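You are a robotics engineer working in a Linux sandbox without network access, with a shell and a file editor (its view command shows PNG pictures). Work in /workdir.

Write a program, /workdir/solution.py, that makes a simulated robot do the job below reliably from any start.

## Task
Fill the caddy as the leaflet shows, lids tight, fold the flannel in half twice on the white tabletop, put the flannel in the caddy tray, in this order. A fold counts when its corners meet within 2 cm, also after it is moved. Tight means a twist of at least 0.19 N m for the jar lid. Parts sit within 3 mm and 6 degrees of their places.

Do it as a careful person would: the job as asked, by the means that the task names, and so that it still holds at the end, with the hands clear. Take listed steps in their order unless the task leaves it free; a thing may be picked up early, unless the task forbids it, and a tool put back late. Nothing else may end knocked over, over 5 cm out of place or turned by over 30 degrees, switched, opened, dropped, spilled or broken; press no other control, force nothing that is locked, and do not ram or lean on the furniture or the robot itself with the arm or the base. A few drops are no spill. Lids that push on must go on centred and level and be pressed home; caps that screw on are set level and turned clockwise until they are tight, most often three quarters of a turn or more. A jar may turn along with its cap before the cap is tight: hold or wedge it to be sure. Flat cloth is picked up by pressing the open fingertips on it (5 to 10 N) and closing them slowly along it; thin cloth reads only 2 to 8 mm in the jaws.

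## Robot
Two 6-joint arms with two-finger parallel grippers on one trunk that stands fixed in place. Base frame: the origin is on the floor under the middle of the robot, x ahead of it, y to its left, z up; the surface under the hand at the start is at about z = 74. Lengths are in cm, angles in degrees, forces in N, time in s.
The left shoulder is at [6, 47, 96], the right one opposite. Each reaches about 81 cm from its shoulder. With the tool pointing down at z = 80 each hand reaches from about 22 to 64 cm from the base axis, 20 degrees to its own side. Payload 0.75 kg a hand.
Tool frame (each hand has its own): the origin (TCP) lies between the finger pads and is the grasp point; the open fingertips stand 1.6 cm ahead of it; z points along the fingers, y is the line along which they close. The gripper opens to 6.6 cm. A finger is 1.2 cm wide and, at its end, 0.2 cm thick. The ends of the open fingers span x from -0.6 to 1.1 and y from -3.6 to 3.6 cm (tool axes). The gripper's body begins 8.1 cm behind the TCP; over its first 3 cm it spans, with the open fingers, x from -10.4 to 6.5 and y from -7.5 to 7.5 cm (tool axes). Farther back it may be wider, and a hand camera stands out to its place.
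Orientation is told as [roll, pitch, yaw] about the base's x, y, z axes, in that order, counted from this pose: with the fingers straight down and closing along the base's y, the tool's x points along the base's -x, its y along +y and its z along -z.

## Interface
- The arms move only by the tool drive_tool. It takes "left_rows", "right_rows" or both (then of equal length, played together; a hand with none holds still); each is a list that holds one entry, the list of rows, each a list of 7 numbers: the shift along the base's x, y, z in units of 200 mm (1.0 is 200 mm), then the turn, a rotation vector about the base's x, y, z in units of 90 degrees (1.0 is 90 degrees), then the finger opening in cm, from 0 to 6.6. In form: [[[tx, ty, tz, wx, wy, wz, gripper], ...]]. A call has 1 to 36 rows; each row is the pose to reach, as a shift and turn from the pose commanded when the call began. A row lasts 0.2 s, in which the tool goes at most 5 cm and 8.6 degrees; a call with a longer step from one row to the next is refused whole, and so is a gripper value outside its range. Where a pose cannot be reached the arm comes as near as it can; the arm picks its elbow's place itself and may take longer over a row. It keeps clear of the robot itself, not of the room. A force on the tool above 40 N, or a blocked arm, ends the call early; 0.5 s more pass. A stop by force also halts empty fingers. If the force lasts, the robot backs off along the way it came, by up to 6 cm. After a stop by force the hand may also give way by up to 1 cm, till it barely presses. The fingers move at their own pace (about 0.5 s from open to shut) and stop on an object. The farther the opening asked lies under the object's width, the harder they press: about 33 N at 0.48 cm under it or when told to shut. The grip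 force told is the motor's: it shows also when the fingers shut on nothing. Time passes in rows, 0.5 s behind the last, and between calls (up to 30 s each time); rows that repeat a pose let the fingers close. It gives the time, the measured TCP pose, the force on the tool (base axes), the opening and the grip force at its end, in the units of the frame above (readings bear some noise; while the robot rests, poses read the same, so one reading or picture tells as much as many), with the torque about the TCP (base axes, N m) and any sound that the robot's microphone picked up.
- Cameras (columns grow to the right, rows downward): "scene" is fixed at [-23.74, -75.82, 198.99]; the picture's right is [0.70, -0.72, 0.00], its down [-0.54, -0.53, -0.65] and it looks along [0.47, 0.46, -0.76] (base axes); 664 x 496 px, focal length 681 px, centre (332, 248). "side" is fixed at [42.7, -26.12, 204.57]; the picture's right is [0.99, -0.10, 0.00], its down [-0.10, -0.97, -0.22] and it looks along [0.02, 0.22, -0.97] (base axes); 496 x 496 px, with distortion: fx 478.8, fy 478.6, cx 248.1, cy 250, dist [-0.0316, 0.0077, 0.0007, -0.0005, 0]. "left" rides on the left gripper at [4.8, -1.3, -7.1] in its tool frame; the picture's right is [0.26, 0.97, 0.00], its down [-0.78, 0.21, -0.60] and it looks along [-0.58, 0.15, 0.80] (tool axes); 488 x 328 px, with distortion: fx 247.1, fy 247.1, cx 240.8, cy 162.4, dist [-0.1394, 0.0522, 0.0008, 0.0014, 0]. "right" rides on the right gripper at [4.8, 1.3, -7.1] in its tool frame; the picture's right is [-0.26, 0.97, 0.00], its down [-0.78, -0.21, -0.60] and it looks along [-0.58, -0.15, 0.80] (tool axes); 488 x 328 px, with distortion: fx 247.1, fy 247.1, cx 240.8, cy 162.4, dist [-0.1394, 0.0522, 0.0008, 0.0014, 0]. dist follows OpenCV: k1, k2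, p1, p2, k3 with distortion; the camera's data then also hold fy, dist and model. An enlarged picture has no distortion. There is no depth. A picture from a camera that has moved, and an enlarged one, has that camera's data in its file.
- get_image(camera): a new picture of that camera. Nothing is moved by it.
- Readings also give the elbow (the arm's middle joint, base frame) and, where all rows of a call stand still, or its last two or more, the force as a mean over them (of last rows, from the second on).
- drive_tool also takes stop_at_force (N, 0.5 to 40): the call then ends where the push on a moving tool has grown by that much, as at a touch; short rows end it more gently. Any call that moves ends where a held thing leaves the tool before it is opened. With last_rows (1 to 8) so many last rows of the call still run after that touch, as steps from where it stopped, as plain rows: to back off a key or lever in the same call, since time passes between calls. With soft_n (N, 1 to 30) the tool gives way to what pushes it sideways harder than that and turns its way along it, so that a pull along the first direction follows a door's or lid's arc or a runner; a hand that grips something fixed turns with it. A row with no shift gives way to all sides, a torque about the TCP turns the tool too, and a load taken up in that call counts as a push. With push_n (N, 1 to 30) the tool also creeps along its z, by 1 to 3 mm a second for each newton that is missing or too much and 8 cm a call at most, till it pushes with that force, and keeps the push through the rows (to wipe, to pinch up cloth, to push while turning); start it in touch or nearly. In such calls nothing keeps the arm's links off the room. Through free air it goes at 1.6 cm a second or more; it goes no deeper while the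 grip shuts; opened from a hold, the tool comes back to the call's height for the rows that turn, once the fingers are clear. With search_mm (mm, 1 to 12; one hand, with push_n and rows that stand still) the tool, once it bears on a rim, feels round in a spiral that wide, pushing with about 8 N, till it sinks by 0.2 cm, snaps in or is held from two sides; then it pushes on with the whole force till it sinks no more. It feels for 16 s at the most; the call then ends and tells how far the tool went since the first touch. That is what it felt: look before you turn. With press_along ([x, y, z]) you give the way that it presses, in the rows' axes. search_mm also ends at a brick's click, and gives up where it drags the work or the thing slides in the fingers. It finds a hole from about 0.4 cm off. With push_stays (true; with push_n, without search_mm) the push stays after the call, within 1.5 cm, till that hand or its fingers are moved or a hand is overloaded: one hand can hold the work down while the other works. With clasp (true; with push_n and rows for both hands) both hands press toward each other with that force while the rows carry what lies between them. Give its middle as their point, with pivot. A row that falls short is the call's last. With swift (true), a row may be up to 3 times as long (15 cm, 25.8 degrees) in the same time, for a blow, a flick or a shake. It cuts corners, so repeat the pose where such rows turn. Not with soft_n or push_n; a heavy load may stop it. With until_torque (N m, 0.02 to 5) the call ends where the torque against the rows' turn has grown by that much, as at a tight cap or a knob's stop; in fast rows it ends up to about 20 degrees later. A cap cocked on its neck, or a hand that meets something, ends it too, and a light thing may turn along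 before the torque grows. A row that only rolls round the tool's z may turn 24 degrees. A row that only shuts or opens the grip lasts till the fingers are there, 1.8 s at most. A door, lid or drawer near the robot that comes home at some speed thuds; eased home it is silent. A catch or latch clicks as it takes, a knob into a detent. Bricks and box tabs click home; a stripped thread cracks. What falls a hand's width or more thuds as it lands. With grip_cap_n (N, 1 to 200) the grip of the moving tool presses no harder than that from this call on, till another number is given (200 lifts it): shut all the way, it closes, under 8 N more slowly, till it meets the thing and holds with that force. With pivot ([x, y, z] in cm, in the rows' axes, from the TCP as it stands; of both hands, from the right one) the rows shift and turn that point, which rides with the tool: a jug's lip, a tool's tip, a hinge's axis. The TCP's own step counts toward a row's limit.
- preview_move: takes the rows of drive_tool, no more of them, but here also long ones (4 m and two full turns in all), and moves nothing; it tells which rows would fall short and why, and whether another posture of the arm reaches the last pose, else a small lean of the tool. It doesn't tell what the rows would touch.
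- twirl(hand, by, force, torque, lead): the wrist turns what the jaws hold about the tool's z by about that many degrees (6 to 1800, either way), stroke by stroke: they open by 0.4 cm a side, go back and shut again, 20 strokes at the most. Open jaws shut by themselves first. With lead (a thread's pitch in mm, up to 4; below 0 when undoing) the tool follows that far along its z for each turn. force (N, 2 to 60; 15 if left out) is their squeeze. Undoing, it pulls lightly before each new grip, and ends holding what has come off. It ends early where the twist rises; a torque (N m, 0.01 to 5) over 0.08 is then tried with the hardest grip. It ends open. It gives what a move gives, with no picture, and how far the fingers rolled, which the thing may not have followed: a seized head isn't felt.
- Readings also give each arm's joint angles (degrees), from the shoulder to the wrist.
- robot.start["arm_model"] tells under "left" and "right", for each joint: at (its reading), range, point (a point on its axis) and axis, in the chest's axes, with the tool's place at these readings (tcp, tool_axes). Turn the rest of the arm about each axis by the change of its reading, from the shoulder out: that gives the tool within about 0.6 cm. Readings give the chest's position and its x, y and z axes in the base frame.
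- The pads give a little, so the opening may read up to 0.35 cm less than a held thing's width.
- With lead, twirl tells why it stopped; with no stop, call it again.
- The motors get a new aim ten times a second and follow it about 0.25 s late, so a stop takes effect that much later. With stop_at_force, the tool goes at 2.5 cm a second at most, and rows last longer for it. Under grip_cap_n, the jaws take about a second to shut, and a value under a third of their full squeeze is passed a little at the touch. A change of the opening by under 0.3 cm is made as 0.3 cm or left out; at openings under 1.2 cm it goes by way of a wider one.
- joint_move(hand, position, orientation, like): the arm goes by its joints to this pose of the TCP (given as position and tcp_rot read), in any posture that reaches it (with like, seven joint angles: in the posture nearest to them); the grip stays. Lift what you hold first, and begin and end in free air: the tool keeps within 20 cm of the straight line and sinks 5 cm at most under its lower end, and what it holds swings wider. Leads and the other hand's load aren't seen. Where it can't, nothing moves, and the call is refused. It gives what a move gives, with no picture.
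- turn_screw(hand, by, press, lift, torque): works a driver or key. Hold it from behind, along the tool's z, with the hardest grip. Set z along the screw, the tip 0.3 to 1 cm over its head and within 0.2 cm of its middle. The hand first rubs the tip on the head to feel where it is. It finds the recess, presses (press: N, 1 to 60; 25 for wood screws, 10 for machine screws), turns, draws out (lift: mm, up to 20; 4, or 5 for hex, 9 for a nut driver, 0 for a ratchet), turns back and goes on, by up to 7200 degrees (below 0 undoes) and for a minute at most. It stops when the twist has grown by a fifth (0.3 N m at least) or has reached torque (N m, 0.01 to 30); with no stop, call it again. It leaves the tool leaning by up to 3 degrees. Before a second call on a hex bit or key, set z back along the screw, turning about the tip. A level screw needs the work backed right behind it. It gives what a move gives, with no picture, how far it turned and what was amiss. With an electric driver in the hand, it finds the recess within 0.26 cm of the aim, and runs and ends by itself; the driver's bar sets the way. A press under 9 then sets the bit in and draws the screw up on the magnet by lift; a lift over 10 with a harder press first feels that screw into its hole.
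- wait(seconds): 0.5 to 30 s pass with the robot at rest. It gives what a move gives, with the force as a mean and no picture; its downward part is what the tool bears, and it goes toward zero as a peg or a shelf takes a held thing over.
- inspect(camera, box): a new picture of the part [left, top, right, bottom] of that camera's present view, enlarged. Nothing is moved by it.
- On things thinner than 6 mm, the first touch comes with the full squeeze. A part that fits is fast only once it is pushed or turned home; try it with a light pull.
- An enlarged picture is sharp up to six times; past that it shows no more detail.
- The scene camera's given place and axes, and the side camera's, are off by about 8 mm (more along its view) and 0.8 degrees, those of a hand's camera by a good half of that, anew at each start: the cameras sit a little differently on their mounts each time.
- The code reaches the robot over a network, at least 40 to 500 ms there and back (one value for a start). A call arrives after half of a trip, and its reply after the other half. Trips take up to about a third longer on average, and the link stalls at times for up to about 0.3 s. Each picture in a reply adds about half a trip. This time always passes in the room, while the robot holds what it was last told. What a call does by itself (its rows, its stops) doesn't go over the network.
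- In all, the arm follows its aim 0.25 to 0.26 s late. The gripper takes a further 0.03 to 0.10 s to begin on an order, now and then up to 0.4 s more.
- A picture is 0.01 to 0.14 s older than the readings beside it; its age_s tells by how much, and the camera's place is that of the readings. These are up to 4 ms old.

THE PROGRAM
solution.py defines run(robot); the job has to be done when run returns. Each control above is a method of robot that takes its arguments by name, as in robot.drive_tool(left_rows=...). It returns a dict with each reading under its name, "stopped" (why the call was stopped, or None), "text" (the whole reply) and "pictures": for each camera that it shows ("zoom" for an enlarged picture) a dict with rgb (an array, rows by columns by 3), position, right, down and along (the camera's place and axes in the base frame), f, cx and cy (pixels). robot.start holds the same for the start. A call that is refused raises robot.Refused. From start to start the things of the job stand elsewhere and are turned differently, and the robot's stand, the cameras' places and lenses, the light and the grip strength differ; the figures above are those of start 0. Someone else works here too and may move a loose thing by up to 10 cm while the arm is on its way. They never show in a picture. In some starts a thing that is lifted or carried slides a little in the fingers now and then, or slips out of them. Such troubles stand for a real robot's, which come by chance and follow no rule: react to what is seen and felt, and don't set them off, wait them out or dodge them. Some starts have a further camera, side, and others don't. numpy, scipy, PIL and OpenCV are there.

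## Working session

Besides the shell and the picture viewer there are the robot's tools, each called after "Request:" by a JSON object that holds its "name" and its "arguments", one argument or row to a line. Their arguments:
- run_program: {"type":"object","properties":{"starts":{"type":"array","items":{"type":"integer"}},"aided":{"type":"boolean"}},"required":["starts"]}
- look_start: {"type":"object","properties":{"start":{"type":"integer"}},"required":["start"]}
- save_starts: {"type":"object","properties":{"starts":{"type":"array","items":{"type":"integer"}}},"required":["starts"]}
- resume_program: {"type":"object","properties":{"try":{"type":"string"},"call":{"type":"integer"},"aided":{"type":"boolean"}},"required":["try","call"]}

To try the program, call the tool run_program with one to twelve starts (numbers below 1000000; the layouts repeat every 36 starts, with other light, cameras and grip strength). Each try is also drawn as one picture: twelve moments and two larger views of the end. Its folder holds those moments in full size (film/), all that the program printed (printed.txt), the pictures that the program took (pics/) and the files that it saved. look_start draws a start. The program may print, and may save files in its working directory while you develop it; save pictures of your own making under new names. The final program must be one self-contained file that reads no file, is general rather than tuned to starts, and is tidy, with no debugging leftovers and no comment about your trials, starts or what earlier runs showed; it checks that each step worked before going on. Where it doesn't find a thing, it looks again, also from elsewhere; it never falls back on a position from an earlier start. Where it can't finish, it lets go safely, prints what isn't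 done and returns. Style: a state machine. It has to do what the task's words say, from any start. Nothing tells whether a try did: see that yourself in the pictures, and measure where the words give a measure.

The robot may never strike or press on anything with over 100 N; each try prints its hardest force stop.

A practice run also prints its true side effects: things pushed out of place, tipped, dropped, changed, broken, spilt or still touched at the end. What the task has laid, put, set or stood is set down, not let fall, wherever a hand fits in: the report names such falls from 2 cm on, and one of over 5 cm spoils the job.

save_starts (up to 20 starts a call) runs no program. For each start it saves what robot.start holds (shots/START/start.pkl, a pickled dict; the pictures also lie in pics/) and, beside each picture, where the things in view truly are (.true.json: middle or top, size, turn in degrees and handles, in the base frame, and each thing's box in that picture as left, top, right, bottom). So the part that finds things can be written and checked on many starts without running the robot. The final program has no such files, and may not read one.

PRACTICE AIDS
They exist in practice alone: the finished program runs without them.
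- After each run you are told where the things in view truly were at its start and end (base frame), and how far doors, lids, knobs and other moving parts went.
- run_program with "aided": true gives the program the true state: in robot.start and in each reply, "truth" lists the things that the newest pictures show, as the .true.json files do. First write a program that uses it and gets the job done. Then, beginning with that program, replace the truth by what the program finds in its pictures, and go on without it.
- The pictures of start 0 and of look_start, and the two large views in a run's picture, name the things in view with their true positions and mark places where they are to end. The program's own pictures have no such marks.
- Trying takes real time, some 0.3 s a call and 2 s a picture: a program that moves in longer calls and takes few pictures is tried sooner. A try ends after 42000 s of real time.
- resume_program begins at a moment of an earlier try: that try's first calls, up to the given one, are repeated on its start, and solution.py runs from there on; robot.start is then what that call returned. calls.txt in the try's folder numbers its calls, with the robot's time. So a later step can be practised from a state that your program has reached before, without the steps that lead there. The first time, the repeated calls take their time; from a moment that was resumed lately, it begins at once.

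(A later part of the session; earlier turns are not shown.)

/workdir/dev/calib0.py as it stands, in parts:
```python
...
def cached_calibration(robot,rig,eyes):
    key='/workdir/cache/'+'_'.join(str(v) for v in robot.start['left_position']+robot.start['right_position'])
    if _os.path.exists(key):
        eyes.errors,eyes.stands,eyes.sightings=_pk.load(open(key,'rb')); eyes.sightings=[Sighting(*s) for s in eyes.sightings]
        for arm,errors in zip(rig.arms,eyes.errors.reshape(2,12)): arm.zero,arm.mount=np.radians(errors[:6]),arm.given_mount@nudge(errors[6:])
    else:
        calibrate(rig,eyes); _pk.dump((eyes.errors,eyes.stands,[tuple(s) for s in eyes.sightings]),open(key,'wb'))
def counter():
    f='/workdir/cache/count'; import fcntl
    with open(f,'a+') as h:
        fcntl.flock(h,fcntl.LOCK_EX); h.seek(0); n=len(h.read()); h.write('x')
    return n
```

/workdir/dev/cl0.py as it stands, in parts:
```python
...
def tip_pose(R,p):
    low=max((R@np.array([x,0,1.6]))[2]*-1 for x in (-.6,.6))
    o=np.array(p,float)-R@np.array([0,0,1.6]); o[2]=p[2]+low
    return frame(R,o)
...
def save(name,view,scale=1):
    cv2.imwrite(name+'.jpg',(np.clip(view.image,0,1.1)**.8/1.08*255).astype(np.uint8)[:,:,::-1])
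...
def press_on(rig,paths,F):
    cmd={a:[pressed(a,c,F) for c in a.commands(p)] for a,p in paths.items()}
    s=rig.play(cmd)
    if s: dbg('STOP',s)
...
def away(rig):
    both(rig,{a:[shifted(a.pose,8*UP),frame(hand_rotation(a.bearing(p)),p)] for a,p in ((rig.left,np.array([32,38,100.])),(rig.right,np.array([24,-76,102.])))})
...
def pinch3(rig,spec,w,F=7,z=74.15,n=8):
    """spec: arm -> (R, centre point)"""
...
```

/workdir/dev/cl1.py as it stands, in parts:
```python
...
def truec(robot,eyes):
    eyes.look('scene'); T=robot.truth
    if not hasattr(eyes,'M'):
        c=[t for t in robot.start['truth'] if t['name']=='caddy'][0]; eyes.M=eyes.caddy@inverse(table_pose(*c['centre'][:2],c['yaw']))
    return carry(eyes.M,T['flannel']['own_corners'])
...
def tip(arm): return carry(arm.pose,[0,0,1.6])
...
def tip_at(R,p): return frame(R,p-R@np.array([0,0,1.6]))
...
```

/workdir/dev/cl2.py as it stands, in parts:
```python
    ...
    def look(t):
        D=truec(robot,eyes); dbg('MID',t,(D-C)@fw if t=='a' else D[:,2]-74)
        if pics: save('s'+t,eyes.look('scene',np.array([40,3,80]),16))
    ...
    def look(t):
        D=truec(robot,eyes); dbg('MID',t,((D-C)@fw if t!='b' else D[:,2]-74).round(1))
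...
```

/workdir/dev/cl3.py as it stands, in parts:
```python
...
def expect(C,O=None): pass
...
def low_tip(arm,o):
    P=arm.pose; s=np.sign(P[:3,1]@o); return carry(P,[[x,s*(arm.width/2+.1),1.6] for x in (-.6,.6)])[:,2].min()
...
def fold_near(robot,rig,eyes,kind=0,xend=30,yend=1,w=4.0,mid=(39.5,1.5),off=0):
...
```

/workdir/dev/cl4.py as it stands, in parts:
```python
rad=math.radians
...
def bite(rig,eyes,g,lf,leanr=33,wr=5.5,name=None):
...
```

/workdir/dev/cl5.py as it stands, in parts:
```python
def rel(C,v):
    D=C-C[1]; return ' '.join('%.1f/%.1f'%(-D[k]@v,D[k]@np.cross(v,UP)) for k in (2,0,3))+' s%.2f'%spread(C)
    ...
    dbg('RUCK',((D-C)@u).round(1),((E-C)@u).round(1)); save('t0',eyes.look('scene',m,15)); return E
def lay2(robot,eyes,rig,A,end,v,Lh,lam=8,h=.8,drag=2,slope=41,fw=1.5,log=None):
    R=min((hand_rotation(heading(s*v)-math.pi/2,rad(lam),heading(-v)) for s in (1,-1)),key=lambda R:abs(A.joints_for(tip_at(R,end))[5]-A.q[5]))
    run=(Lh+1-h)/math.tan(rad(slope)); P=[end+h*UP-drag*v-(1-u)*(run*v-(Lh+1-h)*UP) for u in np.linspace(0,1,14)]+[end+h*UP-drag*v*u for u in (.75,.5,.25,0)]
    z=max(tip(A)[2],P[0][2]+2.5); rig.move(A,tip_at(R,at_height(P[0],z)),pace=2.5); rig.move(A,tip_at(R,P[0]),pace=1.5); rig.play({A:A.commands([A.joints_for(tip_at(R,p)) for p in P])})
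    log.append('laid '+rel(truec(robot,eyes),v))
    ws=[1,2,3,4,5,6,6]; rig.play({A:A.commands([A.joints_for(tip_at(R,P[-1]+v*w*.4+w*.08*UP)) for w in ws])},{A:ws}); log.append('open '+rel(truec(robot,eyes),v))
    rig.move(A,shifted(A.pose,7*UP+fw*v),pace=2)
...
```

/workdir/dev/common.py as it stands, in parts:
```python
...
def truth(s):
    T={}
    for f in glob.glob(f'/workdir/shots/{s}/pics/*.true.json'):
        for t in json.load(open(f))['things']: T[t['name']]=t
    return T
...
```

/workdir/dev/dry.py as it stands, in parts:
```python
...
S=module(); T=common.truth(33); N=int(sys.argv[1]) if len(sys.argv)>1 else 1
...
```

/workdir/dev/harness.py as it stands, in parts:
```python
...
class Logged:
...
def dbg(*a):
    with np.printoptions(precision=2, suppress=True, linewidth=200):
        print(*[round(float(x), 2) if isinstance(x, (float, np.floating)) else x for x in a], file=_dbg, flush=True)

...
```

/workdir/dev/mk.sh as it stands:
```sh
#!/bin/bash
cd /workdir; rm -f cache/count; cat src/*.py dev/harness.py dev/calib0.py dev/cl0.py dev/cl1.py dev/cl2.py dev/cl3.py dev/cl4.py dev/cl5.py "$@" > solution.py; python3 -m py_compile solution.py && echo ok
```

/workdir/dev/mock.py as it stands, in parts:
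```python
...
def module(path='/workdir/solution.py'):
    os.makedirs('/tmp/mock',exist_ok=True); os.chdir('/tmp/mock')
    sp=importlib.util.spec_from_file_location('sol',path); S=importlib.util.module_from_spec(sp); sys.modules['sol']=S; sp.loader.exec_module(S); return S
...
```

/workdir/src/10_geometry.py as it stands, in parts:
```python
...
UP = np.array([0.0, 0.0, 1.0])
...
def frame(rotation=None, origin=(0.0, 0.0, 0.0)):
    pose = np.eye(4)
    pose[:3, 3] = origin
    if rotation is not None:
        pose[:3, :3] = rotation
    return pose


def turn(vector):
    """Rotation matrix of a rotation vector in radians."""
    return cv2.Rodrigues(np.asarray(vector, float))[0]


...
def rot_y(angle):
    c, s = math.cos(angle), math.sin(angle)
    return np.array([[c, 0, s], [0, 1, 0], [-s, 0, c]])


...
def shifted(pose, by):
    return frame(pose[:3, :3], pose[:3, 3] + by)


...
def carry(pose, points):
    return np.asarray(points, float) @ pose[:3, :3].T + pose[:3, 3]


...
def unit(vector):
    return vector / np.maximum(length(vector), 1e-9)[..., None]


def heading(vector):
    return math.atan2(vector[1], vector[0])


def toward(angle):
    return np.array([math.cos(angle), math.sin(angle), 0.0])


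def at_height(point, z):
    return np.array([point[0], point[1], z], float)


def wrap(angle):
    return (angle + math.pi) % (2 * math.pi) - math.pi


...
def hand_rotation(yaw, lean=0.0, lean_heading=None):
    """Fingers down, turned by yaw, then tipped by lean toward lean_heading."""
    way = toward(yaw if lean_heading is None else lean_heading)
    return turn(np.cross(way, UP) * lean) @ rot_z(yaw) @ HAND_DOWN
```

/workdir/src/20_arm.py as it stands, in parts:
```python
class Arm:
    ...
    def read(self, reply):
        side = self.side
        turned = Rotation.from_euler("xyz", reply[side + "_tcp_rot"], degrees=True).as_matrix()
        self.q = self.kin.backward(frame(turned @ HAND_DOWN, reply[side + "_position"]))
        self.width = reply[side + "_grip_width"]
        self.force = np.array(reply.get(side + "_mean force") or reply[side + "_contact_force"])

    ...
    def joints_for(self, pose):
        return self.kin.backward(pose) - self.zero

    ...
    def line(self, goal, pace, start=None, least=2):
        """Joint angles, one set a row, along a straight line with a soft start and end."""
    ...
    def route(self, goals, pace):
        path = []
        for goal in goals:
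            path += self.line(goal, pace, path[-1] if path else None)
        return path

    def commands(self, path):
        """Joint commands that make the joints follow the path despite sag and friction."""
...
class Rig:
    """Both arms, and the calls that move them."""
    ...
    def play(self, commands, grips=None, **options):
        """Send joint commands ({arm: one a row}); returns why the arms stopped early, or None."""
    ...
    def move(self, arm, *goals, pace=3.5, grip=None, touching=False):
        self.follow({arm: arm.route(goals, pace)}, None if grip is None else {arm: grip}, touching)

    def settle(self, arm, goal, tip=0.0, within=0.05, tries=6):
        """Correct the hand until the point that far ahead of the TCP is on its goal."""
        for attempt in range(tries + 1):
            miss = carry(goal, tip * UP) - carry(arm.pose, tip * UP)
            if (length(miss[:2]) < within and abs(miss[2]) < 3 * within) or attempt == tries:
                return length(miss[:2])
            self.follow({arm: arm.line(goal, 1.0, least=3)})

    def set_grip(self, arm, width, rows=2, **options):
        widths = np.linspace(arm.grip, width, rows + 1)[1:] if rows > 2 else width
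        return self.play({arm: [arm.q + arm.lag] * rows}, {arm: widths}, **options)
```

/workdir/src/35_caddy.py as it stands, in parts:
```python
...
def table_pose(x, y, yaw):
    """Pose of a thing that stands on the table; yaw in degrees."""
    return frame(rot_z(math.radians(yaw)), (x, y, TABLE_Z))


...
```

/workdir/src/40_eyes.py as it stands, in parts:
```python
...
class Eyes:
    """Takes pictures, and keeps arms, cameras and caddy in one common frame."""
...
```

```bash
cd /workdir
cat > dev/cl6.py <<'E'
def hold_crease(robot,eyes,rig,R,g,lf,log):
    L=rig.left; rig.move(L,tip_pose(R,g+10*UP))
    for k in range(3):
        pinch3(rig,{L:(R,g)},4.0+.6*(k>0),5,74.2); log.append('L%.2f'%L.width)
        if L.width>.33: break
        rig.play({L:L.commands(L.route([tip_pose(R,at_height(g,78.7)),tip_pose(R,at_height(g,76))],1.2))}); rig.set_grip(L,4.6,4)
def fold_tent(robot,rig,eyes,C,sl=12.0,sr=6.8,H=7,lam=10,hl=0,v=195,**kw):
    L,A=rig.left,rig.right; fw=unit(at_height(C[3]+C[0]-C[2]-C[1],0)); lf=np.cross(UP,fw); m=C.mean(0); log=[]
    RL=hand_rotation(heading(lf),rad(18),heading(-lf)); a=at_height(m+sl*lf,74.25); hold_crease(robot,eyes,rig,RL,a,lf,log)
    rig.play({L:L.commands(L.line(tip_pose(RL,a+H*UP-.8*lf),1.2))}); D=truec(robot,eyes); log.append(((D-C)@fw).round(1)); save('t0',eyes.look('scene',m+6*lf+3*UP,15))
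    log+=bite(rig,eyes,at_height(m+sr*lf,74.45),lf)
    D=truec(robot,eyes); log.append((D-tip(A))[[2,1,0,3],2].round(1)); Lh=float(np.clip(tip(A)[2]-D[:,2].mean(),6,10)); save('t3',eyes.look('scene',tip(A)-1*UP,11))
    v=toward(rad(v)); end=np.array([38.5,-2,74.2]); lay2(robot,eyes,rig,A,end,v,Lh,lam=lam,drag=3,slope=38,fw=2.5,log=[]); away(rig)
    lf=np.cross(v,UP); c=end-8*v-7*lf; expect([c]*4,[c,c+14.8*v,c+14.8*(lf+v),c+14.8*lf]); G=truec(robot,eyes); save('t4',eyes.look('scene',end,12))
    dbg('FOLD2',*log,'END',rel(G,v)); return v,end
def bulge_pinch(rig,A,R,e,v,w=3.2,under=.8):
    up=R[:,1]*np.sign(-R[:,1]@v)
    def P(x,d,z=0): return tip_pose(R,at_height(e+d*v,74.05+z)+up*(x/2+.1))
    rig.move(A,P(w,1.3,9),P(w,1.3,1.2),grip=w); press_on(rig,{A:A.line(P(w,1.3,-.2),.5,least=4)},3); z0=low_tip(A,v)-74.05+.12; rig.move(A,P(w,1.3,z0+.5),pace=.6); rig.settle(A,P(w,1.0,z0),1.6,.04,3)
    rig.play({A:A.commands([A.joints_for(P(w,d,z0)) for d in np.linspace(1.0,.2,3)])})
    cs=A.commands([A.joints_for(P(w*(1-u),.2-(under+.2)*u,z0+.25*u)) for u in np.linspace(0,1,10)[1:]])
    if rig.play({A:cs+cs[-1:]*2},{A:np.linspace(w,0,10)[1:]}): rig.play({A:cs[-1:]*5},{A:0})
    return ['L%.2f'%A.width]
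def carry_deep(robot,rig,eyes,v,end,side=2.5,H=7.5,back=3.5,lam=10,hl=20,**kw):
    L,A=rig.left,rig.right; C=truec(robot,eyes); O=carry(eyes.M,robot.truth['flannel']['corners']); lf=np.cross(v,UP); m=at_height(O.mean(0),74); m=m+lf*((O@lf).max()-7.4-m@lf); e=m+v*(np.sort(O@v)[-2:].mean()-m@v)
    R0=hand_rotation(heading(-lf),rad(16)); R=turn(np.cross(-v,UP)*rad(9))@R0
    log=bulge_pinch(rig,L,R,e+(7.4-side)*lf,v,**kw); log.append('grip '+rel(truec(robot,eyes),v)); a=tip(L)
    rig.play({L:L.commands([L.joints_for(tip_at(R0,a+H*math.sin(u*math.pi/2)*UP-back*(1-math.cos(u*math.pi/2))*v)) for u in np.linspace(0,1,10)[1:]])}); save('c0',eyes.look('scene',m+3*UP,12)); log.append('up '+rel(truec(robot,eyes),v))
    g=at_height(tip(L)+(e-tip(L))@lf*lf-.3*lf,75.0); RR=hand_rotation(heading(-lf),rad(33),heading(lf)); b=-RR[:,2]
    rig.move(A,tip_pose(RR,g+16*b-4*lf),tip_pose(RR,g+9*b+.7*v),grip=6.6); rig.move(A,tip_pose(RR,g+.7*v),pace=1.2); save('c1',eyes.look('right'))
    cs=A.commands([A.joints_for(tip_pose(RR,g+x*v)) for x in np.linspace(.7,0,12)])
    if rig.play({A:cs+cs[-1:]*2},{A:np.linspace(6.6,0,12)}): rig.set_grip(A,0,5)
    log+=['R%.2f'%A.width,'bit '+rel(truec(robot,eyes),v)]
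    rig.set_grip(L,3.5,3); rig.move(L,shifted(L.pose,5*UP+3*lf),pace=2); rig.move(L,frame(hand_rotation(0),(32,38,100)))
    R=hand_rotation(heading(-lf),rad(hl),heading(lf)); rig.play({A:A.commands(A.line(tip_pose(R,g+13*UP-3*lf-3*v),1.5))})
    D=truec(robot,eyes); log.append((D-tip(A))[[2,1,0,3],2].round(1)); Lh=float(np.clip(tip(A)[2]-D[:,2].mean(),6,11)); save('c2',eyes.look('scene',tip(A)-1*UP,11))
    T=robot.truth['caddy']; cad=eyes.M@table_pose(*T['centre'][:2],T['yaw']); tray=carry(cad,[0,4.6,.95])
    v=min((cad[:3,0],-cad[:3,0],cad[:3,1],-cad[:3,1]),key=lambda t:abs(wrap(heading(t)-rad(235))))
    lay2(robot,eyes,rig,A,tray+v*(Lh-7.9)+.2*UP,v,Lh,lam=lam,log=[],drag=1.5,fw=1,side=hl); rig.move(A,shifted(A.pose,4*UP),frame(hand_rotation(.5),(32,-2,96)))
    G=truec(robot,eyes); save('c4',eyes.look('scene',tray,13)); dbg('CARRY',*log,'END',rel(G,v))
E
python3 - <<'E'
s=open('/workdir/dev/cl5.py').read()
s=s.replace("fw=1.5,log=None):","fw=1.5,log=None,side=0):").replace("    run=(Lh+1-h)/math.tan(rad(slope)); P=","    R=R@rot_y(-rad(side))\n    run=(Lh+1-h)/math.tan(rad(slope)); P=")
open('/workdir/dev/cl5.py','w').write(s)
E
sed -i 's#dev/cl5.py#dev/cl5.py dev/cl6.py#' dev/mk.sh
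cat > dev/exp27.py <<'E'
VS=[(dict(),dict()),(dict(H=8.5,lam=15),dict(H=8.5,side=3.2,back=4.5))]
def main(robot):
    robot=Logged(robot); n=counter(); rig=Rig(robot); eyes=Eyes(rig); cached_calibration(robot,rig,eyes); k1,k2=VS[n%len(VS)]; dbg('VAR',n)
    C=fold_near(robot,rig,eyes); v,end=fold_tent(robot,rig,eyes,C,**k1); carry_deep(robot,rig,eyes,v,end,**k2)
E
dev/mk.sh dev/exp27.py; python3 dev/dry.py 2 2>&1 | tail -12; python3 -c "
import sys; sys.path.insert(0,'/workdir/dev'); import mock,math; S=mock.module(); R=S.hand_rotation(-math.pi/2); print((R@S.rot_y(-.3))[:,2], S.hand_rotation(-math.pi/2,.3,math.pi/2)[:,2])"
```

```text
ok
REACH right [50.8 -1.5 88. ] [ 48.  62.  23.  -9.  82. 125.]
REACH right [50.8 -1.3 87.5] [ 48.  63.  23.  -9.  81. 125.]
REACH right [50.8 -1.2 87. ] [ 48.  63.  22.  -9.  81. 124.]
REACH right [50.7 -1.1 86.5] [ 48.  64.  22.  -8.  81. 124.]
REACH right [50.7 -1.  86.1] [ 48.  64.  22.  -8.  80. 124.]
REACH right [50.9 -1.3 86.1] [ 48.  65.  21.  -8.  82. 124.]
REACH right [50.5 -0.6 85.5] [ 49.  66.  20.  -9.  81. 125.]
REACH right [50.1 -0.2 84.9] [ 49.  67.  20.  -9.  80. 125.]
REACH right [49.8  0.2 84.2] [ 50.  67.  20.  -9.  80. 126.]
REACH right [49.4  0.7 83.6] [ 50.  68.  20.  -9.  80. 126.]
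REACH right [48.8  0.9 84.6] [ 51.  63.  27.  -9.  76. 128.]
dry 1 done
[ 1.80953938e-17 -2.95520207e-01 -9.55336489e-01] [ 1.80953938e-17  2.95520207e-01 -9.55336489e-01]
```

```bash
cd /workdir && ls && ls dev src && wc -l src/*.py dev/*.py
```

```text
__pycache__
cache
dev
pics
runs
shots
solution.py
src
start0
view
dev:
calib0.py
cl0.py
cl1.py
cl2.py
cl3.py
cl4.py
cl5.py
cl6.py
common.py
dry.py
exp1.py
exp10.py
exp11.py
exp12.py
exp13.py
exp14.py
exp15.py
exp16.py
exp17.py
exp18.py
exp19.py
exp2.py
exp20.py
exp21.py
exp22.py
exp23.py
exp24.py
exp25.py
exp26.py
exp27.py
exp3.py
exp4.py
exp5.py
exp6.py
exp7.py
exp8.py
exp9.py
exp_base.py
harness.py
kin0.py
lib.py
mk.sh
mock.py
mont.py
pnp0.py
rect.py
sum.sh
t1.py
t2.py
t3.py
t4.py
t5.py
t6.py
t7.py
t8.py
tail.py

src:
00_head.py
10_geometry.py
15_kinematics.py
20_arm.py
30_view.py
35_caddy.py
40_eyes.py
    15 src/00_head.py
    92 src/10_geometry.py
    48 src/15_kinematics.py
   205 src/20_arm.py
   199 src/30_view.py
   101 src/35_caddy.py
   121 src/40_eyes.py
    27 dev/calib0.py
    76 dev/cl0.py
   206 dev/cl1.py
   137 dev/cl2.py
    98 dev/cl3.py
    51 dev/cl4.py
    52 dev/cl5.py
    40 dev/cl6.py
    33 dev/common.py
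    35 dev/dry.py
    22 dev/exp1.py
    38 dev/exp10.py
    26 dev/exp11.py
    14 dev/exp12.py
    14 dev/exp13.py
     7 dev/exp14.py
     7 dev/exp15.py
    13 dev/exp16.py
    17 dev/exp17.py
     5 dev/exp18.py
     5 dev/exp19.py
    21 dev/exp2.py
     6 dev/exp20.py
     4 dev/exp21.py
    14 dev/exp22.py
    18 dev/exp23.py
     4 dev/exp24.py
     4 dev/exp25.py
     4 dev/exp26.py
     4 dev/exp27.py
    28 dev/exp3.py
    22 dev/exp4.py
    17 dev/exp5.py
    23 dev/exp6.py
    36 dev/exp7.py
    25 dev/exp8.py
    23 dev/exp9.py
    19 dev/exp_base.py
    32 dev/harness.py
    43 dev/kin0.py
     5 dev/lib.py
    38 dev/mock.py
    18 dev/mont.py
    93 dev/pnp0.py
    18 dev/rect.py
    13 dev/t1.py
    12 dev/t2.py
    25 dev/t3.py
    34 dev/t4.py
    10 dev/t5.py
     9 dev/t6.py
    17 dev/t7.py
    18 dev/t8.py
     6 dev/tail.py
  2367 total
```

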